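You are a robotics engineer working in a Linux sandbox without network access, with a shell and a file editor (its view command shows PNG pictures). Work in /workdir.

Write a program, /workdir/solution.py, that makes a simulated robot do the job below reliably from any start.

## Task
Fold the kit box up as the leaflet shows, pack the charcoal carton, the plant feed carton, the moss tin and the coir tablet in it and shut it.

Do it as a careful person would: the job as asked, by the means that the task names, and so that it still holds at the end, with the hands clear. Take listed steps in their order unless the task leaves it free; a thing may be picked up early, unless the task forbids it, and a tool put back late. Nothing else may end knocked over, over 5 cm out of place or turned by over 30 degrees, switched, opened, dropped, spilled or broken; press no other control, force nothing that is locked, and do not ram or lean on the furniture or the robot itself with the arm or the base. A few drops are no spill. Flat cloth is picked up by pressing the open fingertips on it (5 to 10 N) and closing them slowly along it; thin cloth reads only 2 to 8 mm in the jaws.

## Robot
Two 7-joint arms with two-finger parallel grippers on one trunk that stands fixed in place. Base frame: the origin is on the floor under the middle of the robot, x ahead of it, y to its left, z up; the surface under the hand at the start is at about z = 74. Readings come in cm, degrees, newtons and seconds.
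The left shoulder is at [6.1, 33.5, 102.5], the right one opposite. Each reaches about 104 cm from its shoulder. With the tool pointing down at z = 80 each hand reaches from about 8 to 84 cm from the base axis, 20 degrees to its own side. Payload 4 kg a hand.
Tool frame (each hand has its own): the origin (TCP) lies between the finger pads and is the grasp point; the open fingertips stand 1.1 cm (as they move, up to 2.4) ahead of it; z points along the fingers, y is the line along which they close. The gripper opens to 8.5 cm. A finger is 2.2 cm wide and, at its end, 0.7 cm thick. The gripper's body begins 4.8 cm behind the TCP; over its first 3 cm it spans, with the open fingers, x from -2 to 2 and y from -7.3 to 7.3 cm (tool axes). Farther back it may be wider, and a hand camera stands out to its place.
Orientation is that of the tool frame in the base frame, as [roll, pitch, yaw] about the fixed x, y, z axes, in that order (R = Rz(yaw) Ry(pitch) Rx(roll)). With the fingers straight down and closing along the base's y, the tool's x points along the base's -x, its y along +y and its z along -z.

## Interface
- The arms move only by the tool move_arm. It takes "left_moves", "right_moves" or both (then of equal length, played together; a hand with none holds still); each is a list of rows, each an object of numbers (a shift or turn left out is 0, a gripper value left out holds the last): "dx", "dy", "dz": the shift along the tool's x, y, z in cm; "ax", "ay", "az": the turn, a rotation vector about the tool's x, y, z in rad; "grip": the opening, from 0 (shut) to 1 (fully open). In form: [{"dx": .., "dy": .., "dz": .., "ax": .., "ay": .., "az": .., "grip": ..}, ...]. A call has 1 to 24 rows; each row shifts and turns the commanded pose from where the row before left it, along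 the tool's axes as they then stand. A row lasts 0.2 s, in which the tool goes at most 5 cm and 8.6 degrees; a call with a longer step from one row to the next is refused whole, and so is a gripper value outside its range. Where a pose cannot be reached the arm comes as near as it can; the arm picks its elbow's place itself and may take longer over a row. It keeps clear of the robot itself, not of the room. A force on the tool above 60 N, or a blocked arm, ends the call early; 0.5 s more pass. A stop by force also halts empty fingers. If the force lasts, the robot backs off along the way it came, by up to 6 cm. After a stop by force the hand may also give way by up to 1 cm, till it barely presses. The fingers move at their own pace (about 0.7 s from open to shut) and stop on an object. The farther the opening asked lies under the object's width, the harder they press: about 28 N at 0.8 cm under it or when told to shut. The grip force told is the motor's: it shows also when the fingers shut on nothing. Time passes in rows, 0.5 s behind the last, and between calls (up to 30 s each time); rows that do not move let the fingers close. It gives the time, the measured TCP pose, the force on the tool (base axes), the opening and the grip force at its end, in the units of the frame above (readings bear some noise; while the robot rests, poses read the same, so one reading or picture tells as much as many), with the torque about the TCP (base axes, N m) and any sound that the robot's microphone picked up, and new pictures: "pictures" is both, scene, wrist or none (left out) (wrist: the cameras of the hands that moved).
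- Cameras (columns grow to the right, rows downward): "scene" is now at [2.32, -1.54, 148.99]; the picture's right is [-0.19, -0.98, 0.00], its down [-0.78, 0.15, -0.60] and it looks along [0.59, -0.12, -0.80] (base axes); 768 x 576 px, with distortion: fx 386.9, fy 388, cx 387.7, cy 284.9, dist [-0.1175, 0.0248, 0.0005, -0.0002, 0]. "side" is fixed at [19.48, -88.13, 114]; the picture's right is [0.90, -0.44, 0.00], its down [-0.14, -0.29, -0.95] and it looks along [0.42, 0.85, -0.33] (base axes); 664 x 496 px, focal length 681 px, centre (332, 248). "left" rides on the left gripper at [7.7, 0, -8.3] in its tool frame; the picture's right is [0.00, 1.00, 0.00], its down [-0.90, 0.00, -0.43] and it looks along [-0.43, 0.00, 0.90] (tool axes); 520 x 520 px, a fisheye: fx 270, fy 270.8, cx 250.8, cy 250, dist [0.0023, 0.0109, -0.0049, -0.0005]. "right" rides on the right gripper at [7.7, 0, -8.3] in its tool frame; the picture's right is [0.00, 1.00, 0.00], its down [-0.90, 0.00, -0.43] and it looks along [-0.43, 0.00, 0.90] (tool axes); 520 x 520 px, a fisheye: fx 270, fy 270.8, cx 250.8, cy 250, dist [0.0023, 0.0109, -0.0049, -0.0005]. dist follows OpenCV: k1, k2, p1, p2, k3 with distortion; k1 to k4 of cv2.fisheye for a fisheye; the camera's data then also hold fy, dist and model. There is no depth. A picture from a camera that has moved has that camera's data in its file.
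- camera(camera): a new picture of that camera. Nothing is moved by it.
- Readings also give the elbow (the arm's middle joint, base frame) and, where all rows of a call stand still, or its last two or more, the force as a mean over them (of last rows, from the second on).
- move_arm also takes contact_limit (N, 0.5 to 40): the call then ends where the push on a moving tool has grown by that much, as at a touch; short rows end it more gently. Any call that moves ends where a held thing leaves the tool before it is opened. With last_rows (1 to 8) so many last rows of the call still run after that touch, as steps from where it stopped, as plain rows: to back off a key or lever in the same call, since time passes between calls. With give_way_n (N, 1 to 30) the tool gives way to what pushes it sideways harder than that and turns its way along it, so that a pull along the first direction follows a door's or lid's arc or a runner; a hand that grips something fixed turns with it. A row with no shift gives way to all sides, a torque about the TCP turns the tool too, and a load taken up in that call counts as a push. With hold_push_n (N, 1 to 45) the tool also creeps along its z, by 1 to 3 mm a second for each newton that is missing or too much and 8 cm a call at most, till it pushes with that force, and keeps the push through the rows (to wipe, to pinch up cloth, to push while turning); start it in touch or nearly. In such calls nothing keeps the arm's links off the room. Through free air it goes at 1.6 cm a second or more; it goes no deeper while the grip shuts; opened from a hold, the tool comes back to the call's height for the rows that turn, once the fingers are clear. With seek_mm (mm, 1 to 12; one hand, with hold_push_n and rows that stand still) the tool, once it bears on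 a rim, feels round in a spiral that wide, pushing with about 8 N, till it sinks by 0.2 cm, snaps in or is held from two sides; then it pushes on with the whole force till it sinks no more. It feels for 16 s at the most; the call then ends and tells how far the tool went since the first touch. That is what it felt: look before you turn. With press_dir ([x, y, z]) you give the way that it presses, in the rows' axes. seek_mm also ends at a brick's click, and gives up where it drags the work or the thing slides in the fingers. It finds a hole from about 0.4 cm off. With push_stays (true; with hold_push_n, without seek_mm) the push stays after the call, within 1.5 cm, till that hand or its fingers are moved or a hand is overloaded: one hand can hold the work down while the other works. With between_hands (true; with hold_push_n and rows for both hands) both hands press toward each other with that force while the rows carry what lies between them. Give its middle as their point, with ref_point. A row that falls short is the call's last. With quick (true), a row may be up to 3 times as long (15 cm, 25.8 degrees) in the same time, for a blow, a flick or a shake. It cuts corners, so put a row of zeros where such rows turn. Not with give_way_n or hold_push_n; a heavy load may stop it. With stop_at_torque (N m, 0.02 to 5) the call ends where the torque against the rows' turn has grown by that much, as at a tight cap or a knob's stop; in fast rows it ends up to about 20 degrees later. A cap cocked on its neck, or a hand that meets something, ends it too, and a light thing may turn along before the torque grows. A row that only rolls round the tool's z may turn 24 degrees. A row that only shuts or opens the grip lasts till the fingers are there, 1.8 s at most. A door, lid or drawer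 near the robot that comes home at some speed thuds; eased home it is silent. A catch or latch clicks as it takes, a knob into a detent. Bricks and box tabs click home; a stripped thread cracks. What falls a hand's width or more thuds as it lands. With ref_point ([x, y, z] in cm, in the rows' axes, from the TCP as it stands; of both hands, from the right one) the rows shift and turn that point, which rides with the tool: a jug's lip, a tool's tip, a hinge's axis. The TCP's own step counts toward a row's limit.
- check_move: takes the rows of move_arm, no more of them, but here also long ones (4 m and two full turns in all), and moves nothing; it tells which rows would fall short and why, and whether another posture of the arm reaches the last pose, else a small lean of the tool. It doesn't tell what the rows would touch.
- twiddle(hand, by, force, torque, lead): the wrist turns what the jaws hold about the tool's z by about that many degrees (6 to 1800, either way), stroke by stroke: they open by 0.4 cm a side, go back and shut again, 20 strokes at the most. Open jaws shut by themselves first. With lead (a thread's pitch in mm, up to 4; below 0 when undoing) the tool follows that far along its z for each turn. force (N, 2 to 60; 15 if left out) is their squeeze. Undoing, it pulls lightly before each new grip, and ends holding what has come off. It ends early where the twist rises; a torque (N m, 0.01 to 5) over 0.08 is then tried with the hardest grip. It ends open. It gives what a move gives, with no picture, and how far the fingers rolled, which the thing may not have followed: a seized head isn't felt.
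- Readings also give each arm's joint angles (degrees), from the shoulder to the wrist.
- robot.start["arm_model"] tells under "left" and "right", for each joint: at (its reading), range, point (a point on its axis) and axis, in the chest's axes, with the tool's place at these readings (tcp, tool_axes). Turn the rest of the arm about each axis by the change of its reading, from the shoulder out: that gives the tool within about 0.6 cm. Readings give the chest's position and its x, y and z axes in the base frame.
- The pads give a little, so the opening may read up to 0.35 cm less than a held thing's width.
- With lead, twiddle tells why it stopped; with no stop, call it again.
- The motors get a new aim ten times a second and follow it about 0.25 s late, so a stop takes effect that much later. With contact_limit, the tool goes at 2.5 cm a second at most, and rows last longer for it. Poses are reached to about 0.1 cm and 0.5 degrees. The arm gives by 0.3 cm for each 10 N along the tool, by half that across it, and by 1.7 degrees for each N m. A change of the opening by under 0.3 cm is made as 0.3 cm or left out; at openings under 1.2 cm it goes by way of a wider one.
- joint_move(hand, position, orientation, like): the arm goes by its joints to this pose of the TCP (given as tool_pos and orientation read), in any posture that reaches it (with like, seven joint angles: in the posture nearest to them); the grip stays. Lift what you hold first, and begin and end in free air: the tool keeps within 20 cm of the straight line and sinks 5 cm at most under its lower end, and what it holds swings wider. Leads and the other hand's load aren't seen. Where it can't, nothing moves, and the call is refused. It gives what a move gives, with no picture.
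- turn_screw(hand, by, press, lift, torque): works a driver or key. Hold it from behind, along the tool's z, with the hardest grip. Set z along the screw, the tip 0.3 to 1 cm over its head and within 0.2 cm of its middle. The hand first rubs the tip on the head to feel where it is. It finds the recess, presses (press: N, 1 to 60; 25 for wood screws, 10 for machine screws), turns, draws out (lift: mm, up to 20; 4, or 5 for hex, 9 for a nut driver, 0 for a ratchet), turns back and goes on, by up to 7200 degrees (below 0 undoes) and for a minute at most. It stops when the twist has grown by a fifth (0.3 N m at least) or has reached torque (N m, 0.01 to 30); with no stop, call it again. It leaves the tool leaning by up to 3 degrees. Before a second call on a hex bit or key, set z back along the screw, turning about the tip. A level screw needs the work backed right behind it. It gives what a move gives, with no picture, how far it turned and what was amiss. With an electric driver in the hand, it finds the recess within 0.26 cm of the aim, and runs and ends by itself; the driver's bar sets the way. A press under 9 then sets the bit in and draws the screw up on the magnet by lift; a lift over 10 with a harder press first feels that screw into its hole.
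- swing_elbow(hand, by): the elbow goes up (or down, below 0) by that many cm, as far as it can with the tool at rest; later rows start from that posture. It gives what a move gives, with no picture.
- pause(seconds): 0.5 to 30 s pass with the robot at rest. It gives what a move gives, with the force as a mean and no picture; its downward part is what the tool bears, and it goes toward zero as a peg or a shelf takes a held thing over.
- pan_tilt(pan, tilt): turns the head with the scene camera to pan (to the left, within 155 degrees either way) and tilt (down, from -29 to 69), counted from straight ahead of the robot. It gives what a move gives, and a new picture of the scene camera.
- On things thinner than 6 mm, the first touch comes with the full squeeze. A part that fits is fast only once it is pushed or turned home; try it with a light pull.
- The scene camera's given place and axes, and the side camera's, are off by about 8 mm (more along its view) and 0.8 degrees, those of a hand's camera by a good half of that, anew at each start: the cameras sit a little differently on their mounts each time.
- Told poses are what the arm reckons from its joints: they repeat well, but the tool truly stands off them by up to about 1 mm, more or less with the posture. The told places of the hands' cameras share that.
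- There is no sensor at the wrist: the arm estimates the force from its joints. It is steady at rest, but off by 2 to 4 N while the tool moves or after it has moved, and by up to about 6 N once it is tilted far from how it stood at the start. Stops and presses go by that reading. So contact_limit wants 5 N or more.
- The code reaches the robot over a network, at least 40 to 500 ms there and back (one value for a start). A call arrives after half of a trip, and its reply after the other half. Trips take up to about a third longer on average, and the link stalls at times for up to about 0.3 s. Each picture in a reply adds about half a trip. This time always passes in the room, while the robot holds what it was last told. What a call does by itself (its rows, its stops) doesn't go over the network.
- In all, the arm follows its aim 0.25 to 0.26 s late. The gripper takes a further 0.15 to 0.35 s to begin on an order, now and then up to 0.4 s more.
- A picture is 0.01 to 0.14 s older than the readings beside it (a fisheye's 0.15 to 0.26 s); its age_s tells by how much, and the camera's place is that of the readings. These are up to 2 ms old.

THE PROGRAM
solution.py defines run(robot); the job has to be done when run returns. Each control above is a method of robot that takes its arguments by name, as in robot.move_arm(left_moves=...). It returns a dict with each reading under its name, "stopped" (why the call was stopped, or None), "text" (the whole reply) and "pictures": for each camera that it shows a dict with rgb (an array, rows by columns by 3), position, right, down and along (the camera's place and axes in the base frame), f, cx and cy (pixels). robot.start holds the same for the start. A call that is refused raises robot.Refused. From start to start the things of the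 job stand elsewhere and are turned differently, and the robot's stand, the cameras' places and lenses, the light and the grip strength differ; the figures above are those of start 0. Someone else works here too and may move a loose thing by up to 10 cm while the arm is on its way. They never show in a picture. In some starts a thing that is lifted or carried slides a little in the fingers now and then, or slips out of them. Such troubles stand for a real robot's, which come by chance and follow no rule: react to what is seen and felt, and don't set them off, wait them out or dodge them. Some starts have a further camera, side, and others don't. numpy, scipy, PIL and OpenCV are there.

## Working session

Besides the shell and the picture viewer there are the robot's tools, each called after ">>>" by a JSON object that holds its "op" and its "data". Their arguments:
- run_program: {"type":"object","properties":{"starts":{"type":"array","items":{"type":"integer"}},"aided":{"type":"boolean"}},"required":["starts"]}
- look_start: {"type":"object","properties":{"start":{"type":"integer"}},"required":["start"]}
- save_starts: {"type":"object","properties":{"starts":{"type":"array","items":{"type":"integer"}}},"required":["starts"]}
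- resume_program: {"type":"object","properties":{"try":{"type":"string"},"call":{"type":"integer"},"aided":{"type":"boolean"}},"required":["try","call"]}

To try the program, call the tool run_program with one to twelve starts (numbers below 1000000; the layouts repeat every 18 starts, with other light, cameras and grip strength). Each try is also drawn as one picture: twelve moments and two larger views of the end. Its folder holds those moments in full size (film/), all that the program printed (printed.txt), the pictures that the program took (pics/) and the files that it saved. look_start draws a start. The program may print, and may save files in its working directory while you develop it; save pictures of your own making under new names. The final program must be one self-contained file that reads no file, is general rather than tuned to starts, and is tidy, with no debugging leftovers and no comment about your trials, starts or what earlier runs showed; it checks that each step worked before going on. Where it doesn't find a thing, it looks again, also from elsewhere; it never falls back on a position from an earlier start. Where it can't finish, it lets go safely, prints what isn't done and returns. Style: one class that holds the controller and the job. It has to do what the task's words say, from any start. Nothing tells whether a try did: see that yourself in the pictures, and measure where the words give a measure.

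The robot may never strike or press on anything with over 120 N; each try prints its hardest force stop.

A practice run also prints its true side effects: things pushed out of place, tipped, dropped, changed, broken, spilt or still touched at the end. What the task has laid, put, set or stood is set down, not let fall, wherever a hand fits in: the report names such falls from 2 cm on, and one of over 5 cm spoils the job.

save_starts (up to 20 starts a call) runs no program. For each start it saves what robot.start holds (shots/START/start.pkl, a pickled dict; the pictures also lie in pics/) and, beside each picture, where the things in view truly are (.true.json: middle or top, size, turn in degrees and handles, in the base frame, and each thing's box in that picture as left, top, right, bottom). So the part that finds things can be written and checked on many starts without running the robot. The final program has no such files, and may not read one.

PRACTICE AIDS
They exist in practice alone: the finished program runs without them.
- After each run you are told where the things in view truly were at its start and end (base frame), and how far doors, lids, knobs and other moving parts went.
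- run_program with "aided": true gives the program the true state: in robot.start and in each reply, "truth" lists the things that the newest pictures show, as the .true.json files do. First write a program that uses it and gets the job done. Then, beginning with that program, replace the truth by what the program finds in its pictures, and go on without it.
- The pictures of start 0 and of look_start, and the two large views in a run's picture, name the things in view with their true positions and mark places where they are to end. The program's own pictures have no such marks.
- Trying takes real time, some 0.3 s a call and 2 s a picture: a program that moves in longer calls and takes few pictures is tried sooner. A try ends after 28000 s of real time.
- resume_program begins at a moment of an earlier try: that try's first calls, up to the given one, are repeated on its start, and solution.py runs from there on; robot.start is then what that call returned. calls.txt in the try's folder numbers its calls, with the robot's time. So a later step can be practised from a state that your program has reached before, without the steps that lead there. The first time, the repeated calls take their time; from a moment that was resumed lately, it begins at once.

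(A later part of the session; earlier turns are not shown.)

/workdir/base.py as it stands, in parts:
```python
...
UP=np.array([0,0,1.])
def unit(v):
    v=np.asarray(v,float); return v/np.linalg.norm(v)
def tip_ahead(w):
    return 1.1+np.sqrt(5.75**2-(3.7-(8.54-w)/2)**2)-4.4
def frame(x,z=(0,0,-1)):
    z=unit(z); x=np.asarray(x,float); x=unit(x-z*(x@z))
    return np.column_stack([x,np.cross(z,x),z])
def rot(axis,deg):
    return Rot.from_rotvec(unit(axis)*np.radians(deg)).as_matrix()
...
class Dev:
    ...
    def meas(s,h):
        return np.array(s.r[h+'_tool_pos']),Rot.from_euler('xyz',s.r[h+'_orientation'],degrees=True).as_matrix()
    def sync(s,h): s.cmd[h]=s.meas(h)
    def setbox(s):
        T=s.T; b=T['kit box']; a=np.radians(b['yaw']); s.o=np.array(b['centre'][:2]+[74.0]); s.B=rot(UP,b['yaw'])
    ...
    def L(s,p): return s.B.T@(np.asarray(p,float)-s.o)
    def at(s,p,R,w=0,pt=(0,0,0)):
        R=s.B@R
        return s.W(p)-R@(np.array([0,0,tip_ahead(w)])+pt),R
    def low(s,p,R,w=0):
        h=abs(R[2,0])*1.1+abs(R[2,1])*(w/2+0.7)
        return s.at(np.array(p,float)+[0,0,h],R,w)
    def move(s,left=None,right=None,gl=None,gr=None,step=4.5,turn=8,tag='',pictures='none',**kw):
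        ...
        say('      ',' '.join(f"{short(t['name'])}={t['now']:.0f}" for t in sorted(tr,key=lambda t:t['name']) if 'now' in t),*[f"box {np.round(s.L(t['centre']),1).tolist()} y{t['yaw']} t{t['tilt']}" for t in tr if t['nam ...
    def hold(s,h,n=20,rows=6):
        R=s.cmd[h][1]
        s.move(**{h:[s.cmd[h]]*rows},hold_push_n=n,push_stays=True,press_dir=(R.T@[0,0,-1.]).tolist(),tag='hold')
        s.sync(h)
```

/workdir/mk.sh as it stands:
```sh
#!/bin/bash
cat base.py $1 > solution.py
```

```bash
cd /workdir
python3 - <<'E'
s=open('base.py').read()
s=s[:s.index("    def hold(")]
s+='''    def hold(s,h,n=30,rows=6):
        p,R=s.cmd[h]; a=np.array([6.1,33.5 if h=='left' else -33.5,0])-p; a[2]=0
        s.move(**{h:[s.cmd[h]]*rows},hold_push_n=n,push_stays=True,press_dir=(R.T@unit(0.35*unit(a)-UP)).tolist(),tag='hold')
        s.sync(h)
    def go(s,h,way,w=None,**kw):
        if w is not None: kw['g'+h[0]]=w
        return s.move(**{h:way},**kw)
    def tip(s,h):
        p,R=s.meas(h); return s.L(p+R[:,2]*tip_ahead(s.r[h+'_grip_width']))
    def crack(s,h,hinge,out,L,R,pre=0.8,top=30):
        hinge=np.array([*hinge,0.]); out=np.array([*out,0.])
        f=lambda r,z: s.at(hinge+out*(r+0.75)+z*UP,R)
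        s.go(h,[f(L+1,3),f(L+1,1)],tag='pre'); s.sync(h)
        s.go(h,[f(L+0.7,-0.3)]*2+[f(L-pre,-0.3)]*3,step=0.6,tag='edge')
        s.go(h,[f(L*np.cos(a)-pre,-0.3+L*np.sin(a)) for a in np.radians(np.arange(4,top+1,3.7))],tag='crack')
        a=np.radians(top)
        s.go(h,[f(L+1.3,L*np.sin(a)-0.5),f(L+1.3,0.3)],tag='off',pictures='scene')
    def swing(s,h,hinge,out,L,R,a0,a1,zp=4.0):
        hinge=np.array([*hinge,0.]); out=np.array([*out,0.])
        f=lambda r,z: s.at(hinge+out*r+z*UP,R)
        z0=L*np.sin(np.radians(a0))
        way=[f(L*np.cos(a)+1.3-0.5,0.3+max(0,L*np.sin(a)-z0-0.2)) for a in np.radians(np.arange(a0,61,7.5))]
        s.go(h,way,tag='swing',pictures='scene')
        s.go(h,f(1.3,zp-0.7),step=0.7,tag='90',pictures='scene')
        r=0.75+0.14-(zp-0.14)*np.tan(np.radians(a1-90))
        s.go(h,[f(r,zp)]*2,step=0.5,tag='over')
        e=(s.tip(h)-hinge)@out-r
        s.go(h,[f(r-e,zp)]*2,step=0.5,tag='over',pictures='scene')
        s.go(h,[f(3.5,zp),f(3.5,8)],tag='back',pictures='scene')
'''
open('base.py','w').write(s)
E
cat > e1.py <<'E'
def run(robot):
    d=Dev(robot); d.setbox()
    H=rot([1,0,0],30)@frame([-1,0,0])
    P=frame([0,1,0])
    d.move(left=d.low([8,10,20],P),gl=0,gr=0,tag='pre');d.move(left=d.low([15,4,10],P))
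    d.move(right=[d.low([0,-4,8],H),d.low([0,-4,0.3],H)],tag='pre')
    d.hold('right',30)
    d.crack('left',(8.14,4),(1,0),5.16,P)
    d.swing('left',(8.14,4),(1,0),5.16,P,15,102)
    d.go('left',[d.at([8,12,9],P),d.at([-8,12,9],P),d.at([-15,4,8],P)])
    d.crack('left',(-8.14,4),(-1,0),5.16,P)
    d.swing('left',(-8.14,4),(-1,0),5.16,P,15,110)
    robot.pause(seconds=20)
    d.go('left',d.at([-8,12,12],P),tag='later',pictures='both')
E
./mk.sh e1.py
```

```text
(no output)
```

>>> {"op": "run_program", "data": {"starts": [13], "aided": true}}

```text
start 13: the program ran to its end; ended at 74 s after 26 calls; force stops 0; side effects: kit box is still touched; picture: runs/010_start13/film.png
truly, at the start (base frame, cm): kit box middle [54.5, 15.7, 74.1], turned -3.0 degrees; charcoal carton middle [72.1, -4.1, 75.0], turned 16.0 degrees; kit box inside top [54.5, 15.9, 74.3], turned -3.0 degrees; plant feed carton middle [67.1, -15.9, 75.0], turned -9.0 degrees; moss tin middle [56.2, -18.7, 75.0], turned 169.0 degrees; coir tablet middle [52.1, -10.2, 74.9], turned -31.0 degrees; kit box left back ear middle [44.4, 27.5, 74.1], turned to 0.0 degrees (shut 90.0, open 0.0); kit box back wall middle [55.0, 27.0, 74.1], turned to -0.0 degrees (shut 90.0, open 0.0); kit box left side middle [43.8, 16.3, 74.1], turned to -0.0 degrees (shut 90.0, open 0.0); kit box left lid wing middle [45.9, 38.5, 74.1], turned to 0.0 degrees (shut 90.0, open 0.0); kit box lid middle [55.6, 37.6, 74.1], turned to 0.0 degrees (shut 90.0, open 0.0); kit box right back ear middle [65.7, 26.4, 74.1], turned to 0.0 degrees (shut 90.0, open 0.0); kit box right side middle [65.2, 15.2, 74.1], turned to -0.0 degrees (shut 90.0, open 0.0); kit box left front ear middle [43.2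, 5.1, 74.1], turned to -0.0 degrees (shut 90.0, open 0.0); kit box inner wall middle [53.6, -1.2, 74.1], turned to -0.0 degrees (shut 90.0, open 0.0); kit box front wall middle [53.9, 4.5, 74.1], turned to -0.0 degrees (shut 90.0, open 0.0)
truly, at the end (base frame, cm): kit box middle [54.4, 15.8, 74.1], turned -3.0 degrees; charcoal carton middle [72.1, -4.1, 75.0], turned 16.0 degrees; kit box inside top [54.4, 15.9, 74.3], turned -3.0 degrees; plant feed carton middle [67.1, -15.9, 75.0], turned -9.0 degrees; moss tin middle [56.2, -18.7, 75.0], turned 169.0 degrees; coir tablet middle [52.1, -10.2, 74.9], turned -31.0 degrees; kit box front wall middle [53.9, 4.6, 74.2], turned to 0.0 degrees (shut 90.0, open 0.0); kit box wall top middle [53.8, 1.7, 74.2], turned to -0.0 degrees (shut 90.0, open 0.0); kit box inner wall middle [53.6, -1.2, 74.2], turned to -0.0 degrees (shut 90.0, open 0.0); kit box left side middle [43.7, 16.3, 74.1], turned to 0.0 degrees (shut 90.0, open 0.0); kit box right side middle [65.1, 15.3, 74.4], turned to 5.8 degrees (shut 90.0, open 0.0); kit box left front ear middle [43.2, 5.0, 74.2], turned to 0.0 degrees (shut 90.0, open 0.0); kit box right front ear middle [64.6, 4.0, 74.4], turned to 0.0 degrees (shut 90.0, open 0.0); kit box left back ear middle [44.3, 27.4, 74.2], turned to 0.1 degrees (shut 90.0, open 0.0); kit box back wall middle [55.0, 27.0, 74.1], turned to 0.0 degrees (shut 90.0, open 0.0); kit box left lid wing middle [45.8, 38.5, 74.1], turned to -0.0 degrees (shut 90.0, open 0.0)
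truly, parts that move: kit box left back ear turns from 90 (shut) to 0 (open) degrees: 0 at the start, 0 to 0.1 on the way, 0.1 at the end; kit box back wall turns from 90 (shut) to 0 (open) degrees: -0 at the start, -0 to -0 on the way, 0 at the end; kit box left side turns from 90 (shut) to 0 (open) degrees: -0 at the start, -0 to -0 on the way, 0 at the end; kit box left lid wing turns from 90 (shut) to 0 (open) degrees: 0 at the start, 0 to 0 on the way, -0 at the end; kit box lid turns from 90 (shut) to 0 (open) degrees: 0 at the start, 0 to 0 on the way, 0 at the end; kit box right back ear turns from 90 (shut) to 0 (open) degrees: 0 at the start, 0 to 0 on the way, 0 at the end; kit box right side turns from 90 (shut) to 0 (open) degrees: -0 at the start, -0 to 5.8 on the way, 5.8 at the end; kit box left front ear turns from 90 (shut) to 0 (open) degrees: -0 at the start, -0 to -0 on the way, 0 at the end
```

```bash
cd /workdir; sed -i 's|cat $f|cat $f \| sed -E "s/ [A-Z]+=-?0\\b//g"|' lg; ./lg
```

```text
8s pre: L [8.07, 9.97, 20.15] w0.0 e0.16/0 Fl[0, 0, 0] R [-1.55, -34.44, 25.64] w0.0 e0.02/0 Fr[0, 1, -1]
10s : L [15.05, 3.88, 10.1] w0.0 e0.16/0 Fl[0, 0, 0] Fr[0, 0, -1]
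13s pre: Fl[0, 0, 1] R [0.03, -3.97, 0.73] w0.0 e0.08/0 Fr[1, -1, -1]
15s hold: Fl[0, 0, 1] R [-0.02, -4.05, 0.32] w0.0 e0.39/2 Fr[-1, -1, 30]
16s pre: L [15.06, 3.96, 1.17] w0.0 e0.17/0 Fl[-1, 0, 0] Fr[-2, -2, 32]
19s edge: L [13.74, 3.92, -0.05] w0.0 e0.51/1 Fl[7, -1, 2] Fr[-2, -2, 32]
22s crack: L [12.58, 3.94, 2.2] w0.0 e0.10/0 Fl[-1, -1, 0] Fr[-2, -2, 32]
23s off: L [15.47, 4.04, 0.32] w0.0 e0.12/0 Fl[1, 0, 0] Fr[-2, -2, 32]
       RS=6 box [-0.1, 0.1, 0.1] y-3.0 t0
25s swing: L [11.55, 4.0, 3.2] w0.0 e0.04/0 Fl[0, -1, 0] Fr[-2, -2, 32]
       RS=6 box [-0.1, 0.1, 0.1] y-3.0 t0
27s 90: L [9.47, 3.98, 3.23] w0.0 e0.08/0 Fl[0, 0, 1] Fr[-2, -2, 32]
       RS=6 box [-0.1, 0.1, 0.1] y-3.0 t0
28s over: L [8.22, 3.93, 3.92] w0.0 e0.11/0 Fl[0, 0, 2] Fr[-2, -2, 32]
30s over: L [8.23, 3.94, 3.9] w0.0 e0.12/0 Fl[0, 0, 2] Fr[-2, -2, 32]
       RS=6 box [-0.1, 0.1, 0.1] y-3.0 t0
31s back: L [11.67, 3.96, 7.88] w0.0 e0.13/0 Fl[0, 0, 0] Fr[-2, -1, 31]
       RS=6 box [-0.1, 0.1, 0.1] y-3.0 t0
34s : L [-15.03, 3.89, 7.83] w0.0 e0.22/0 Fl[0, 1, 1] Fr[-2, -1, 31]
35s pre: L [-15.0, 3.94, 0.9] w0.0 e0.13/0 Fl[-1, -1, 0] Fr[-2, -2, 32]
38s edge: L [-14.16, 3.96, -0.3] w0.0 e0.87/1 Fl[-13, -1, 6] Fr[-2, -2, 31]
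40s crack: L [-12.54, 3.93, 2.26] w0.0 e0.07/0 Fl[-2, -1, 0] Fr[-2, -2, 32]
41s off: L [-15.34, 3.97, 0.27] w0.0 e0.04/0 Fl[-2, 0, 0] Fr[-2, -2, 32]
       RS=6 box [-0.1, 0.1, 0.1] y-3.0 t0
44s swing: L [-11.44, 3.97, 3.19] w0.0 e0.09/0 Fl[-1, 0, 1] Fr[-2, -2, 32]
       RS=6 box [-0.1, 0.1, 0.1] y-3.0 t0
45s 90: L [-9.4, 3.97, 3.23] w0.0 e0.09/0 Fl[0, -2, 0] Fr[-2, -2, 32]
       RS=6 box [-0.1, 0.1, 0.1] y-3.0 t0
47s over: L [-7.62, 3.94, 3.94] w0.0 e0.09/0 Fl[-1, -1, 0] Fr[-2, -2, 32]
48s over: L [-7.63, 3.91, 3.96] w0.0 e0.09/0 Fl[-1, -1, 1] Fr[-2, -2, 32]
       RS=6 box [-0.1, 0.1, 0.1] y-3.0 t0
50s back: L [-11.59, 3.84, 8.02] w0.0 e0.17/0 Fl[0, 0, 0] Fr[-2, -2, 32]
       RS=6 box [-0.1, 0.1, 0.1] y-3.0 t0
74s later: L [-8.03, 11.9, 12.02] w0.0 e0.11/0 Fl[-1, 0, 2] Fr[-2, -2, 32]
       RS=6 box [-0.1, 0.1, 0.1] y-3.0 t0
```

```bash
cd /workdir; cat > e1.py <<'E'
def run(robot):
    d=Dev(robot); d.setbox()
    H=rot([1,0,0],30)@frame([-1,0,0])
    P0=frame([0,1,0]); w=5
    d.move(left=d.low([8,10,20],P0),gl=w,gr=0,tag='pre');d.move(left=d.low([12,4,10],P0))
    d.move(right=[d.low([0,-4,8],H),d.low([0,-4,0.3],H)],tag='pre')
    d.hold('right',30)
    for sg,pre in ((1,0.6),(-1,0.6)):
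        P=rot([0,1,0],5*sg)@P0
        pt=np.array([0,sg*np.sign(P[0,1])*w/2,0])
        f=lambda r,z: d.at([sg*(8.14+r),4,z],P,w,pt)
        L=5.16
        d.go('left',[f(L+1,9),f(L+1,1)],tag='pre'); d.sync('left')
        d.go('left',[f(L+0.7,-0.25)]*2,tag='low')
        d.go('left',[f(L-pre,-0.25)]*3,step=0.6,tag='edge')
        arc=lambda a:f(L*np.cos(np.radians(a))-pre,-0.25+L*np.sin(np.radians(a)))
        for a in (6,12,18,24):
            d.go('left',[arc(a-3),arc(a)],tag=f'a{a}',pictures='scene')
        d.go('left',[f(L+1,1.8),f(L+1,0.3)],tag='off',pictures='scene')
        a0=d.T['kit box right side' if sg>0 else 'kit box left side']['now']
        z0=L*np.sin(np.radians(a0))
        way=[f(L*np.cos(a)-0.3,0.3+max(0,L*np.sin(a)-z0-0.2)) for a in np.radians(np.arange(a0,61,7.5))]
        d.go('left',way,tag='swing',pictures='scene')
        d.go('left',f(L,3),tag='back',pictures='scene')
        for r in (0.2,-0.8) if sg>0 else (-0.4,):
            d.go('left',f(r,3.3),step=0.7,tag='push',pictures='scene')
            d.go('left',f(r+2.5,3.3),step=0.7,tag='back',pictures='scene')
        d.go('left',[f(2.5,9),d.at([0,12,10],P0,w)],tag='up')
    robot.pause(seconds=20)
    d.go('left',d.at([-8,12,12],P),tag='later',pictures='both')
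E
./mk.sh e1.py
```

```text
(no output)
```

>>> {"op": "run_program", "data": {"starts": [13], "aided": true}}

```text
start 13: the program ran to its end; ended at 87 s after 35 calls; force stops 0; side effects: kit box is still touched; picture: runs/011_start13/film.png
truly, at the start (base frame, cm): kit box middle [54.5, 15.7, 74.1], turned -3.0 degrees; charcoal carton middle [72.1, -4.1, 75.0], turned 16.0 degrees; kit box inside top [54.5, 15.9, 74.3], turned -3.0 degrees; plant feed carton middle [67.1, -15.9, 75.0], turned -9.0 degrees; moss tin middle [56.2, -18.7, 75.0], turned 169.0 degrees; coir tablet middle [52.1, -10.2, 74.9], turned -31.0 degrees; kit box left back ear middle [44.4, 27.5, 74.1], turned to 0.0 degrees (shut 90.0, open 0.0); kit box back wall middle [55.0, 27.0, 74.1], turned to -0.0 degrees (shut 90.0, open 0.0); kit box left side middle [43.8, 16.3, 74.1], turned to -0.0 degrees (shut 90.0, open 0.0); kit box left lid wing middle [45.9, 38.5, 74.1], turned to 0.0 degrees (shut 90.0, open 0.0); kit box lid middle [55.6, 37.6, 74.1], turned to 0.0 degrees (shut 90.0, open 0.0); kit box right back ear middle [65.7, 26.4, 74.1], turned to 0.0 degrees (shut 90.0, open 0.0); kit box right side middle [65.2, 15.2, 74.1], turned to -0.0 degrees (shut 90.0, open 0.0); kit box left front ear middle [43.2, 5.1, 74.1], turned to -0.0 degrees (shut 90.0, open 0.0); kit box inner wall middle [53.6, -1.2, 74.1], turned to -0.0 degrees (shut 90.0, open 0.0); kit box front wall middle [53.9, 4.5, 74.1], turned to -0.0 degrees (shut 90.0, open 0.0)
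truly, at the end (base frame, cm): kit box middle [54.5, 15.8, 74.1], turned -3.0 degrees; charcoal carton middle [72.1, -4.1, 75.0], turned 16.0 degrees; kit box inside top [54.5, 15.9, 74.3], turned -3.0 degrees; plant feed carton middle [67.1, -15.9, 75.0], turned -9.0 degrees; moss tin middle [56.2, -18.7, 75.0], turned 169.0 degrees; coir tablet middle [52.1, -10.2, 74.9], turned -31.0 degrees; kit box front wall middle [53.9, 4.5, 74.2], turned to 0.1 degrees (shut 90.0, open 0.0); kit box wall top middle [53.8, 1.7, 74.2], turned to -0.0 degrees (shut 90.0, open 0.0); kit box inner wall middle [53.6, -1.2, 74.2], turned to -0.0 degrees (shut 90.0, open 0.0); kit box left side middle [43.8, 16.3, 74.1], turned to 0.0 degrees (shut 90.0, open 0.0); kit box left front ear middle [43.2, 5.1, 74.2], turned to 0.0 degrees (shut 90.0, open 0.0); kit box right side middle [65.2, 15.2, 74.2], turned to 0.1 degrees (shut 90.0, open 0.0); kit box right front ear middle [64.6, 4.0, 74.2], turned to 0.0 degrees (shut 90.0, open 0.0); kit box left back ear middle [44.4, 27.5, 74.2], turned to 0.0 degrees (shut 90.0, open 0.0); kit box back wall middle [55.1, 27.0, 74.1], turned to 0.0 degrees (shut 90.0, open 0.0); kit box left lid wing middle [46.0, 38.5, 74.1], turned to 0.0 degrees (shut 90.0, open 0.0)
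truly, parts that move: kit box left back ear turns from 90 (shut) to 0 (open) degrees: 0 at the start, 0 to 0 on the way, 0 at the end; kit box back wall turns from 90 (shut) to 0 (open) degrees: -0 at the start, -0 to -0 on the way, 0 at the end; kit box left side turns from 90 (shut) to 0 (open) degrees: -0 at the start, -0 to 11.3 on the way, 0 at the end; kit box left lid wing turns from 90 (shut) to 0 (open) degrees: 0 at the start, 0 to 0 on the way, 0 at the end; kit box lid turns from 90 (shut) to 0 (open) degrees: 0 at the start, 0 to 0 on the way, -0 at the end; kit box right back ear turns from 90 (shut) to 0 (open) degrees: 0 at the start, 0 to 0 on the way, 0 at the end; kit box right side turns from 90 (shut) to 0 (open) degrees: -0 at the start, -0 to 10 on the way, 0.1 at the end; kit box left front ear turns from 90 (shut) to 0 (open) degrees: -0 at the start, -0 to -0 on the way, 0 at the end
```

```bash
cd /workdir; ./lg
```

```text
8s pre: L [8.05, 9.97, 20.46] w5.0 e0.16/0 Fl[-1, 0, 0] R [-1.55, -34.44, 25.65] w0.0 e0.01/0 Fr[-1, 0, -1]
10s : L [11.97, 3.88, 10.47] w5.0 e0.20/0 Fl[-1, 1, 0] Fr[-1, 0, 0]
13s pre: Fl[0, 0, 1] R [-0.04, -3.9, 0.65] w0.0 e0.10/0 Fr[0, -1, -1]
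15s hold: Fl[0, 1, 0] R [-0.03, -4.07, 0.32] w0.0 e0.40/2 Fr[-2, -2, 30]
17s pre: L [11.87, 3.87, 1.38] w5.0 e0.21/0 Fl[0, 0, 1] Fr[-1, -2, 31]
18s low: L [11.55, 4.06, 0.2] w5.0 e0.23/0 Fl[-1, 0, 5] Fr[-1, -2, 31]
20s edge: L [10.63, 4.04, 0.22] w5.1 e0.46/1 Fl[6, 0, 3] Fr[-1, -2, 31]
21s a6: L [10.57, 4.07, 0.6] w5.1 e0.39/0 Fl[7, -1, -1] Fr[-1, -2, 31]
       RS=4 box [0.0, 0.0, 0.1] y-3.0 t0
23s a12: L [10.48, 4.06, 1.09] w5.1 e0.38/0 Fl[8, 0, -2] Fr[-1, -2, 31]
       RS=10 box [-0.0, 0.1, 0.1] y-3.0 t0
24s a18: L [9.94, 4.0, 1.63] w5.0 e0.06/0 Fl[0, -1, 1] Fr[-1, -2, 31]
       box [-0.1, 0.1, 0.1] y-3.0 t0
26s a24: L [9.75, 4.01, 2.09] w5.0 e0.02/0 Fl[1, 0, 0] Fr[-1, -2, 31]
       box [-0.1, 0.1, 0.1] y-3.0 t0
27s off: L [11.84, 4.05, 0.6] w5.0 e0.10/0 Fl[0, 1, 0] Fr[-1, -2, 31]
       box [-0.1, 0.1, 0.1] y-3.0 t0
30s swing: L [7.94, 4.01, 4.85] w5.0 e0.06/0 Fl[-1, 0, -1] Fr[-1, -2, 31]
       box [-0.1, 0.1, 0.1] y-3.0 t0
31s back: L [10.81, 4.0, 3.28] w5.0 e0.06/0 Fl[1, 0, 0] Fr[-1, -2, 31]
       box [-0.1, 0.1, 0.1] y-3.0 t0
34s push: L [5.87, 4.08, 3.58] w5.0 e0.10/0 Fl[0, 1, 0] Fr[-1, -2, 31]
       box [-0.1, 0.1, 0.1] y-3.0 t0
35s back: L [8.31, 4.09, 3.56] w5.0 e0.10/0 Fl[-1, -1, 0] Fr[-1, -2, 31]
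       box [-0.1, 0.1, 0.1] y-3.0 t0
37s push: L [4.76, 3.97, 3.57] w5.0 e0.10/0 Fl[-1, 1, 1] Fr[-1, -2, 31]
       box [-0.1, 0.1, 0.1] y-3.0 t0
39s back: L [7.33, 4.07, 3.52] w5.0 e0.07/0 Fl[-1, -1, 1] Fr[-1, -2, 31]
       box [-0.1, 0.1, 0.1] y-3.0 t0
42s up: L [0.01, 12.08, 9.98] w5.0 e0.10/0 Fl[-1, 0, 0] Fr[-1, -2, 31]
44s pre: L [-11.85, 4.02, 1.31] w5.0 e0.09/0 Fl[0, 0, 1] Fr[-1, -2, 31]
46s low: L [-11.57, 4.04, 0.04] w5.0 e0.09/0 Fl[-1, -1, 2] Fr[-1, -2, 31]
47s edge: L [-10.96, 4.06, 0.0] w5.2 e0.72/1 Fl[-11, 0, 5] Fr[-1, -2, 31]
48s a6: L [-10.61, 4.08, 0.4] w5.1 e0.43/1 Fl[-6, -1, -1] Fr[-1, -1, 31]
       LS=2 box [-0.0, 0.1, 0.1] y-3.0 t0
50s a12: L [-10.58, 4.1, 0.84] w5.1 e0.52/1 Fl[-7, -1, -2] Fr[-1, -1, 31]
       LS=7 box [-0.0, 0.1, 0.1] y-3.0 t0
51s a18: L [-10.48, 4.09, 1.27] w5.1 e0.59/1 Fl[-8, 1, -2] Fr[-1, -2, 31]
       LS=11 box [-0.0, 0.1, 0.1] y-3.0 t0
52s a24: L [-9.69, 4.09, 2.1] w5.0 e0.12/0 Fl[-1, -1, 0] Fr[-1, -1, 31]
       box [-0.0, 0.1, 0.1] y-3.0 t0
54s off: L [-11.79, 3.99, 0.52] w5.0 e0.02/0 Fl[0, -1, 1] Fr[-1, -2, 31]
       box [-0.0, 0.1, 0.1] y-3.0 t0
57s swing: L [-7.94, 4.05, 4.84] w5.0 e0.07/0 Fl[0, -2, 0] Fr[-1, -1, 31]
       box [-0.0, 0.1, 0.1] y-3.0 t0
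58s back: L [-10.79, 4.1, 3.21] w5.0 e0.10/0 Fl[-1, -1, 1] Fr[-1, -2, 31]
       box [-0.0, 0.1, 0.1] y-3.0 t0
60s push: L [-5.18, 4.09, 3.54] w5.0 e0.12/0 Fl[-1, -1, 1] Fr[0, -1, 31]
       box [-0.0, 0.1, 0.1] y-3.0 t0
62s back: L [-7.73, 4.02, 3.54] w5.0 e0.03/0 Fl[-1, -1, 1] Fr[0, -2, 31]
       box [-0.0, 0.1, 0.1] y-3.0 t0
64s up: L [0.03, 12.06, 9.98] w5.0 e0.08/0 Fl[0, 0, 0] Fr[-1, -2, 31]
86s later: L [-8.01, 12.08, 12.33] w5.0 e0.08/0 Fl[0, 0, 0] Fr[0, -1, 31]
       box [-0.0, 0.1, 0.1] y-3.0 t0
```

```bash
cd /workdir
python3 - <<'E'
s=open('base.py').read()
s=s[:s.index("    def crack(")]
s+='''    def F(s,h): return s.B.T@np.array(s.r[h+'_ft_force'])
    def pad(s,R,w,side):
        return np.array([0,np.sign(R[:,1]@side)*w/2,0])
    def point(s,h,pt):
        p,R=s.meas(h); return s.L(p+R@(np.array([0,0,tip_ahead(s.r[h+'_grip_width'])])+pt))
    def edger(s,hinge,out,R0,w=5):
        hinge=np.array([*hinge,0.]); out=np.array([*out,0.])
        R=rot(np.cross(UP,out),5)@R0; pt=s.pad(R,w,out)
        f=lambda r,z: s.at(hinge+out*r+z*UP,R,w,pt)
        def m(h):
            p=s.point(h,pt)-hinge; return p@out,p[2]
        return f,m,out
    def crack(s,h,f,m,out,L,top=34,N=15):
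        s.go(h,[f(L+1,8),f(L+1,1)],w=5,tag='pre'); s.sync(h)
        z=-0.25
        s.go(h,[f(L+0.7,z)]*2,tag='low')
        if m(h)[1]<-0.12:
            z+=0.02-m(h)[1]; s.go(h,[f(L+0.7,z)]*2,tag='low')
        pre=0.8
        for k in range(3):
            s.go(h,[f(L-pre,z)]*3,step=0.6,tag='edge')
            n=s.F(h)@out
            if n>N-2: break
            pre+=min(0.6,(N-n)/13)
        s.go(h,[f((L-pre)*np.cos(a),z+(L-pre*0.7)*np.sin(a)) for a in np.radians(np.linspace(4,top+4,10))],tag='crack',pictures='scene')
        r,z=m(h)
        s.go(h,[f(r+0.5,z),f(L+1.3,z),f(L+1.3,0.3)],tag='off',pictures='scene')
    def swing(s,h,f,m,L,a0,a1,zp=3.6):
        z0=L*np.sin(np.radians(a0))
        way=[f(L*np.cos(a)-0.4,0.3+max(0,L*np.sin(a)-z0-0.2)) for a in np.radians(np.arange(a0,61,7.5))]
        s.go(h,way,tag='swing',pictures='scene')
        s.go(h,f(0,zp),step=0.7,tag='90',pictures='scene')
        r=0.14-(zp-0.14)*np.tan(np.radians(a1-90))
        s.go(h,[f(r,zp)]*2,step=0.5,tag='over')
        e=m(h)[0]-r
        s.go(h,[f(r-e,zp)]*2,step=0.5,tag='over',pictures='scene')
        s.go(h,[f(2,zp),f(2,8)],tag='back',pictures='scene')
'''
open('base.py','w').write(s)
E
cat > e1.py <<'E'
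def run(robot):
    d=Dev(robot); d.setbox()
    H=rot([1,0,0],30)@frame([-1,0,0])
    P0=frame([0,1,0]); w=5
    d.move(left=d.low([8,10,20],P0),gl=w,gr=0,tag='pre');d.move(left=d.low([12,4,10],P0))
    d.move(right=[d.low([0,-4,8],H),d.low([0,-4,0.3],H)],tag='pre')
    d.hold('right',35)
    for sg in (1,-1):
        f,m,out=d.edger((8.14*sg,4),(sg,0),P0)
        d.crack('left',f,m,out,5.16)
        d.swing('left',f,m,5.16,15,102 if sg>0 else 106)
        d.go('left',d.at([0,12,10],P0,w),tag='up')
    robot.pause(seconds=20)
    d.go('left',d.at([-8,12,12],P0),tag='later',pictures='both')
E
./mk.sh e1.py
```

```text
(no output)
```

>>> {"op": "run_program", "data": {"starts": [13], "aided": true}}

```text
start 13: the program ran to its end; ended at 81 s after 32 calls; force stops 0; side effects: kit box is still touched; picture: runs/012_start13/film.png
truly, at the start (base frame, cm): kit box middle [54.5, 15.7, 74.1], turned -3.0 degrees; charcoal carton middle [72.1, -4.1, 75.0], turned 16.0 degrees; kit box inside top [54.5, 15.9, 74.3], turned -3.0 degrees; plant feed carton middle [67.1, -15.9, 75.0], turned -9.0 degrees; moss tin middle [56.2, -18.7, 75.0], turned 169.0 degrees; coir tablet middle [52.1, -10.2, 74.9], turned -31.0 degrees; kit box left back ear middle [44.4, 27.5, 74.1], turned to 0.0 degrees (shut 90.0, open 0.0); kit box back wall middle [55.0, 27.0, 74.1], turned to -0.0 degrees (shut 90.0, open 0.0); kit box left side middle [43.8, 16.3, 74.1], turned to -0.0 degrees (shut 90.0, open 0.0); kit box left lid wing middle [45.9, 38.5, 74.1], turned to 0.0 degrees (shut 90.0, open 0.0); kit box lid middle [55.6, 37.6, 74.1], turned to 0.0 degrees (shut 90.0, open 0.0); kit box right back ear middle [65.7, 26.4, 74.1], turned to 0.0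 degrees (shut 90.0, open 0.0); kit box right side middle [65.2, 15.2, 74.1], turned to -0.0 degrees (shut 90.0, open 0.0); kit box left front ear middle [43.2, 5.1, 74.1], turned to -0.0 degrees (shut 90.0, open 0.0); kit box inner wall middle [53.6, -1.2, 74.1], turned to -0.0 degrees (shut 90.0, open 0.0); kit box front wall middle [53.9, 4.5, 74.1], turned to -0.0 degrees (shut 90.0, open 0.0)
truly, at the end (base frame, cm): kit box middle [54.5, 15.8, 74.1], turned -3.0 degrees; charcoal carton middle [72.1, -4.1, 75.0], turned 16.0 degrees; kit box inside top [54.5, 16.0, 74.3], turned -3.0 degrees; plant feed carton middle [67.1, -15.9, 75.0], turned -9.0 degrees; moss tin middle [56.2, -18.7, 75.0], turned 169.0 degrees; coir tablet middle [52.1, -10.2, 74.9], turned -31.0 degrees; kit box front wall middle [53.9, 4.6, 74.2], turned to 0.1 degrees (shut 90.0, open 0.0); kit box wall top middle [53.8, 1.7, 74.2], turned to -0.0 degrees (shut 90.0, open 0.0); kit box left side middle [44.8, 16.3, 76.2], turned to 54.1 degrees (shut 90.0, open 0.0); kit box left front ear middle [44.3, 5.0, 76.2], turned to 0.0 degrees (shut 90.0, open 0.0); kit box right side middle [64.3, 15.3, 76.1], turned to 48.7 degrees (shut 90.0, open 0.0); kit box right front ear middle [63.7, 4.1, 76.1], turned to 0.0 degrees (shut 90.0, open 0.0); kit box inner wall middle [53.6, -1.1, 74.2], turned to -0.0 degrees (shut 90.0, open 0.0); kit box left back ear middle [45.4, 27.4, 76.2], turned to 0.0 degrees (shut 90.0, open 0.0); kit box back wall middle [55.0, 27.0, 74.1], turned to 0.1 degrees (shut 90.0, open 0.0); kit box left lid wing middle [45.8, 38.5, 74.2], turned to 0.0 degrees (shut 90.0, open 0.0)
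truly, parts that move: kit box left back ear turns from 90 (shut) to 0 (open) degrees: 0 at the start, 0 to 0 on the way, 0 at the end; kit box back wall turns from 90 (shut) to 0 (open) degrees: -0 at the start, -0 to 0.1 on the way, 0.1 at the end; kit box left side turns from 90 (shut) to 0 (open) degrees: -0 at the start, -0 to 105.1 on the way, 54.1 at the end; kit box left lid wing turns from 90 (shut) to 0 (open) degrees: 0 at the start, 0 to 0 on the way, 0 at the end; kit box lid turns from 90 (shut) to 0 (open) degrees: 0 at the start, 0 to 0 on the way, -0 at the end; kit box right back ear turns from 90 (shut) to 0 (open) degrees: 0 at the start, 0 to 0 on the way, 0 at the end; kit box right side turns from 90 (shut) to 0 (open) degrees: -0 at the start, -0 to 96.2 on the way, 48.7 at the end; kit box left front ear turns from 90 (shut) to 0 (open) degrees: -0 at the start, -0 to -0 on the way, 0 at the end
```

```bash
cd /workdir; ./lg
```

```text
8s pre: L [8.05, 9.97, 20.46] w5.0 e0.16/0 Fl[-1, 0, 0] R [-1.55, -34.44, 25.65] w0.0 e0.01/0 Fr[-1, 0, -1]
10s : L [11.97, 3.88, 10.47] w5.0 e0.20/0 Fl[-1, 1, 0] Fr[-1, 0, 0]
13s pre: Fl[0, 0, 1] R [-0.04, -3.9, 0.65] w0.0 e0.10/0 Fr[0, -1, -1]
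15s hold: Fl[0, 1, 0] R [-0.03, -4.07, 0.32] w0.0 e0.40/2 Fr[-1, -3, 34]
17s pre: L [11.8, 3.89, 1.35] w5.0 e0.17/0 Fl[0, 0, 1] Fr[0, -2, 36]
18s low: L [11.56, 4.1, 0.21] w5.0 e0.26/0 Fl[-1, 0, 4] Fr[0, -2, 36]
20s edge: L [10.58, 4.11, 0.19] w5.2 e0.58/1 Fl[10, 0, 1] Fr[0, -2, 37]
22s edge: L [10.42, 4.16, 0.29] w5.2 e0.84/1 Fl[13, 0, 1] Fr[-1, -2, 36]
23s edge: L [10.32, 4.24, 0.34] w5.2 e0.95/1 Fl[14, 1, 1] Fr[-3, -2, 37]
26s crack: L [9.39, 4.29, 2.94] w5.2 e0.86/2 Fl[11, 2, 1] Fr[-3, -3, 37]
       RS=34 box [-0.3, 0.1, 0.1] y-2.0 t0
28s off: L [12.17, 4.05, 0.61] w5.0 e0.12/0 Fl[-1, -1, 1] Fr[-3, -3, 36]
       RS=12 box [-0.3, 0.1, 0.1] y-2.0 t0
30s swing: L [8.26, 4.01, 3.85] w5.1 e0.54/1 Fl[5, -2, 2] Fr[-3, -3, 37]
       RS=55 box [-0.3, 0.1, 0.1] y-2.0 t0
32s 90: L [5.95, 4.1, 4.05] w5.1 e0.37/1 Fl[4, -1, 3] Fr[-3, -3, 37]
       RS=83 box [-0.3, 0.1, 0.1] y-2.0 t0
33s over: L [5.39, 4.1, 4.07] w5.1 e0.40/1 Fl[5, 0, 2] Fr[-3, -3, 37]
34s over: L [4.98, 4.08, 4.04] w5.1 e0.33/1 Fl[5, 0, 3] Fr[-3, -3, 37]
       RS=96 box [-0.3, 0.1, 0.1] y-2.0 t0
36s back: L [7.66, 4.14, 8.25] w5.0 e0.15/0 Fl[0, -1, 0] Fr[-3, -2, 36]
       RS=49 box [-0.3, 0.1, 0.1] y-2.0 t0
38s up: L [0.03, 12.08, 9.97] w5.0 e0.10/0 Fl[0, 0, 0] Fr[-3, -3, 36]
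40s pre: L [-11.8, 4.04, 1.14] w5.0 e0.09/0 Fl[-2, -1, 0] Fr[-4, -3, 38]
41s low: L [-11.45, 4.03, 0.02] w5.0 e0.08/0 Fl[-1, -1, 1] Fr[-4, -3, 38]
43s low: L [-11.45, 4.0, 0.23] w5.0 e0.06/0 Fl[-2, -1, 0] Fr[-4, -3, 38]
45s edge: L [-10.88, 4.07, 0.14] w5.2 e0.83/1 Fl[-14, -1, 4] Fr[-3, -3, 38]
48s crack: L [-9.92, 4.2, 2.87] w5.2 e0.84/1 Fl[-13, 1, 3] Fr[-2, -3, 37]
       LS=33 RS=49 box [-0.1, 0.1, 0.1] y-2.0 t0
49s off: L [-12.09, 4.11, 0.58] w5.0 e0.13/0 Fl[-1, -2, 1] Fr[-3, -3, 38]
       LS=11 RS=49 box [-0.1, 0.1, 0.1] y-3.0 t0
52s swing: L [-8.27, 4.09, 3.55] w5.2 e0.42/1 Fl[-8, 0, 3] Fr[-2, -2, 37]
       LS=60 RS=49 box [-0.1, 0.1, 0.1] y-3.0 t0
53s 90: L [-5.99, 4.04, 3.83] w5.1 e0.32/1 Fl[-6, -1, 1] Fr[-2, -2, 37]
       LS=87 RS=49 box [-0.1, 0.1, 0.1] y-3.0 t0
55s over: L [-5.11, 4.05, 3.8] w5.1 e0.29/1 Fl[-5, -1, 0] Fr[-2, -2, 37]
56s over: L [-4.79, 4.04, 3.74] w5.1 e0.31/1 Fl[-4, -1, 0] Fr[-2, -2, 37]
       LS=105 RS=49 box [-0.1, 0.1, 0.1] y-3.0 t0
57s back: L [-7.63, 4.07, 8.24] w5.0 e0.08/0 Fl[-1, -1, 0] Fr[-2, -2, 38]
       LS=54 RS=49 box [-0.1, 0.1, 0.1] y-3.0 t0
59s up: L [-0.03, 12.08, 9.94] w5.0 e0.12/0 Fl[0, -2, 1] Fr[-2, -2, 38]
81s later: L [-8.02, 12.03, 12.32] w5.0 e0.05/0 Fl[1, 0, 1] Fr[-1, -2, 37]
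       LS=54 RS=49 box [-0.0, 0.1, 0.1] y-3.0 t0
```

```bash
cd /workdir; python3 - <<'E'
s=open('base.py').read()
s=s[:s.index("    def swing(")]
s+='''    def swing(s,h,f,m,L,a0):
        z0=L*np.sin(np.radians(a0))
        way=[f(L*np.cos(a)-0.4,0.3+max(0,L*np.sin(a)-z0-0.2)) for a in np.radians(np.arange(a0,61,7.5))]
        s.go(h,way+[f(1,3.6),f(0,3.8)],tag='swing')
    def over(s,h,f,m,a0,a1,rho=3.7,wait=0):
        def arc(a):
            a=np.radians(a); return rho*np.cos(a)+0.135*np.sin(a),0.14+rho*np.sin(a)-0.135*np.cos(a)
        s.go(h,[f(*arc(a)) for a in np.linspace(a0,a1,int((a1-a0)/10)+2)],tag='over')
        r,z=m(h); now=np.degrees(np.arctan2(z-0.14,r))%360+np.degrees(0.135/rho)
        s.go(h,[f(*arc(2*a1-now))]*2,tag=f'over {a1} {now:.0f}',pictures='scene')
        if wait: s.robot.pause(seconds=wait)
        s.go(h,[f(*arc(a)) for a in np.linspace(a1,45,int((a1-45)/12)+2)],tag='back',pictures='scene')
'''
open('base.py','w').write(s)
s=open('e1.py').read()
s=s.replace("        d.swing('left',f,m,5.16,15,102 if sg>0 else 106)\n",'''        d.swing('left',f,m,5.16,12)
        for a,wait in ((120,0),(120,25),(145,0),(170,0)) if sg>0 else ((155,0),(155,0),(165,0)):
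            d.over('left',f,m,60,a,wait=wait)
        d.go('left',f(3,8))
''')
open('e1.py','w').write(s)
E
./mk.sh e1.py
```

```text
(no output)
```

>>> {"op": "run_program", "data": {"starts": [13], "aided": true}}

```text
start 13: the program ran to its end; ended at 153 s after 50 calls; force stops 0; side effects: kit box is still touched; picture: runs/013_start13/film.png
truly, at the start (base frame, cm): kit box middle [54.5, 15.7, 74.1], turned -3.0 degrees; charcoal carton middle [72.1, -4.1, 75.0], turned 16.0 degrees; kit box inside top [54.5, 15.9, 74.3], turned -3.0 degrees; plant feed carton middle [67.1, -15.9, 75.0], turned -9.0 degrees; moss tin middle [56.2, -18.7, 75.0], turned 169.0 degrees; coir tablet middle [52.1, -10.2, 74.9], turned -31.0 degrees; kit box left back ear middle [44.4, 27.5, 74.1], turned to 0.0 degrees (shut 90.0, open 0.0); kit box back wall middle [55.0, 27.0, 74.1], turned to -0.0 degrees (shut 90.0, open 0.0); kit box left side middle [43.8, 16.3, 74.1], turned to -0.0 degrees (shut 90.0, open 0.0); kit box left lid wing middle [45.9, 38.5, 74.1], turned to 0.0 degrees (shut 90.0, open 0.0); kit box lid middle [55.6, 37.6, 74.1], turned to 0.0 degrees (shut 90.0, open 0.0); kit box right back ear middle [65.7, 26.4, 74.1], turned to 0.0 degrees (shut 90.0, open 0.0); kit box right side middle [65.2, 15.2, 74.1], turned to -0.0 degrees (shut 90.0, open 0.0); kit box left front ear middle [43.2, 5.1, 74.1], turned to -0.0 degrees (shut 90.0, open 0.0); kit box inner wall middle [53.6, -1.2, 74.1], turned to -0.0 degrees (shut 90.0, open 0.0); kit box front wall middle [53.9, 4.5, 74.1], turned to -0.0 degrees (shut 90.0, open 0.0)
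truly, at the end (base frame, cm): kit box middle [54.2, 15.8, 74.1], turned -2.0 degrees; charcoal carton middle [72.1, -4.1, 75.0], turned 16.0 degrees; kit box inside top [54.3, 16.0, 74.3], turned -2.0 degrees; plant feed carton middle [67.1, -15.9, 75.0], turned -9.0 degrees; moss tin middle [56.2, -18.7, 75.0], turned 169.0 degrees; coir tablet middle [52.1, -10.2, 74.9], turned -31.0 degrees; kit box front wall middle [53.9, 4.6, 74.2], turned to 0.1 degrees (shut 90.0, open 0.0); kit box wall top middle [53.8, 1.7, 74.2], turned to -0.0 degrees (shut 90.0, open 0.0); kit box right side middle [62.6, 15.5, 76.7], turned to 86.2 degrees (shut 90.0, open 0.0); kit box right front ear middle [63.8, 4.7, 76.6], turned to -33.1 degrees (shut 90.0, open 0.0); kit box inner wall middle [53.7, -1.1, 74.2], turned to -0.0 degrees (shut 90.0, open 0.0); kit box left side middle [43.5, 16.2, 74.1], turned to 0.1 degrees (shut 90.0, open 0.0); kit box left front ear middle [43.2, 4.9, 74.2], turned to 0.0 degrees (shut 90.0, open 0.0); kit box left back ear middle [43.9, 27.3, 74.2], turned to 0.1 degrees (shut 90.0, open 0.0); kit box back wall middle [54.6, 27.0, 74.2], turned to 0.1 degrees (shut 90.0, open 0.0); kit box left lid wing middle [45.3, 38.4, 74.2], turned to -0.0 degrees (shut 90.0, open 0.0)
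truly, parts that move: kit box left back ear turns from 90 (shut) to 0 (open) degrees: 0 at the start, 0 to 0.1 on the way, 0.1 at the end; kit box back wall turns from 90 (shut) to 0 (open) degrees: -0 at the start, -0 to 0.1 on the way, 0.1 at the end; kit box left side turns from 90 (shut) to 0 (open) degrees: -0 at the start, -0 to 0.1 on the way, 0.1 at the end; kit box left lid wing turns from 90 (shut) to 0 (open) degrees: 0 at the start, 0 to 0 on the way, -0 at the end; kit box lid turns from 90 (shut) to 0 (open) degrees: 0 at the start, -0.1 to 0 on the way, -0.1 at the end; kit box right back ear turns from 90 (shut) to 0 (open) degrees: 0 at the start, -50.3 to 0 on the way, -33.1 at the end; kit box right side turns from 90 (shut) to 0 (open) degrees: -0 at the start, -0 to 153.5 on the way, 86.2 at the end; kit box left front ear turns from 90 (shut) to 0 (open) degrees: -0 at the start, -0 to -0 on the way, 0 at the end
```

```bash
cd /workdir; ./lg | grep -A1 -E 'over [0-9]|back|later' | grep -v '^--' | sed 's/ Fr.*//; s/box.*//'
```

```text
34s over 120 115: L [3.89, 4.06, 3.78] w5.1 e0.37/1 Fl[3, 1, 4]
       RS=113 
36s back: L [8.37, 4.13, 2.91] w5.0 e0.14/0 Fl[0, -1, 1]
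       RS=59 
40s over 120 116: L [3.87, 4.06, 3.71] w5.1 e0.28/1 Fl[3, -1, 4]
       RS=114 
68s back: L [8.35, 4.09, 2.84] w5.0 e0.11/0 Fl[-1, 0, 1]
       RS=67 
72s over 145 140: L [2.77, 4.06, 2.76] w5.1 e0.48/1 Fl[2, -1, 6]
       RBE=-2 RFE=-2 RS=136 
75s back: L [8.41, 4.06, 2.91] w5.0 e0.09/0 Fl[-1, -1, 2]
       RBE=-1 RFE=-1 RS=75 
81s over 170 147: L [3.31, 4.03, 1.09] w5.5 e1.79/3 Fl[14, 0, 18]
       RBE=-50 RFE=-50 RS=154 
84s back: L [8.41, 4.04, 2.95] w5.0 e0.08/0 Fl[0, -1, 1]
       RBE=-33 RFE=-33 RS=86 
109s over 155 153: L [-2.31, 3.93, 2.12] w5.0 e0.17/0 Fl[0, 0, 0]
       RBE=-33 RFE=-33 RS=86 
112s back: L [-8.42, 3.99, 2.97] w5.0 e0.10/0 Fl[0, 1, 1]
       RFE=-33 RS=86 
116s over 155 154: L [-2.32, 3.93, 2.07] w5.0 e0.10/0 Fl[-2, -1, 1]
       RBE=-33 RFE=-33 RS=86 
120s back: L [-8.35, 4.0, 2.97] w5.0 e0.08/0 Fl[0, 0, 1]
       RFE=-33 RS=86 
124s over 165 164: L [-2.09, 3.91, 1.48] w5.0 e0.14/0 Fl[0, -1, 1]
       RBE=-33 RFE=-33 RS=86 
128s back: L [-8.33, 4.01, 2.98] w5.0 e0.10/0 Fl[1, 0, 1]
       RFE=-33 RS=86 
152s later: L [-8.07, 11.99, 12.37] w5.0 e0.11/1 Fl[0, -1, 1]
       RFE=-33 RS=86 
```

```bash
cd /workdir
./lg | sed -n '/^8[5-9]s/,/^10[0-5]s/p'
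```

```text
86s : L [8.61, 4.1, 8.23] w5.0 e0.12/0 Fl[0, -1, 0] Fr[-3, -3, 37]
88s up: L [0.07, 12.07, 9.93] w5.0 e0.12/0 Fl[0, -1, 2] Fr[-3, -3, 37]
90s pre: L [-11.81, 4.13, 1.09] w5.0 e0.19/0 Fl[-1, -1, 1] Fr[-3, -2, 36]
91s low: L [-11.48, 3.98, 0.01] w5.0 e0.05/0 Fl[-2, 1, 3] Fr[-3, -3, 37]
93s low: L [-11.5, 3.94, 0.24] w5.0 e0.07/0 Fl[-2, 0, 0] Fr[-3, -2, 36]
95s edge: L [-10.17, 3.92, 0.47] w5.1 e0.31/0 Fl[-4, 0, 5] Fr[-3, -2, 36]
96s edge: L [-9.61, 3.91, 0.46] w5.1 e0.32/0 Fl[-4, 0, 5] Fr[-3, -2, 36]
98s edge: L [-8.91, 3.93, 0.49] w5.1 e0.29/0 Fl[-3, -1, 6] Fr[-3, -2, 36]
100s crack: L [-7.62, 3.95, 2.36] w5.0 e0.11/0 Fl[0, -1, 1] Fr[-3, -2, 36]
```

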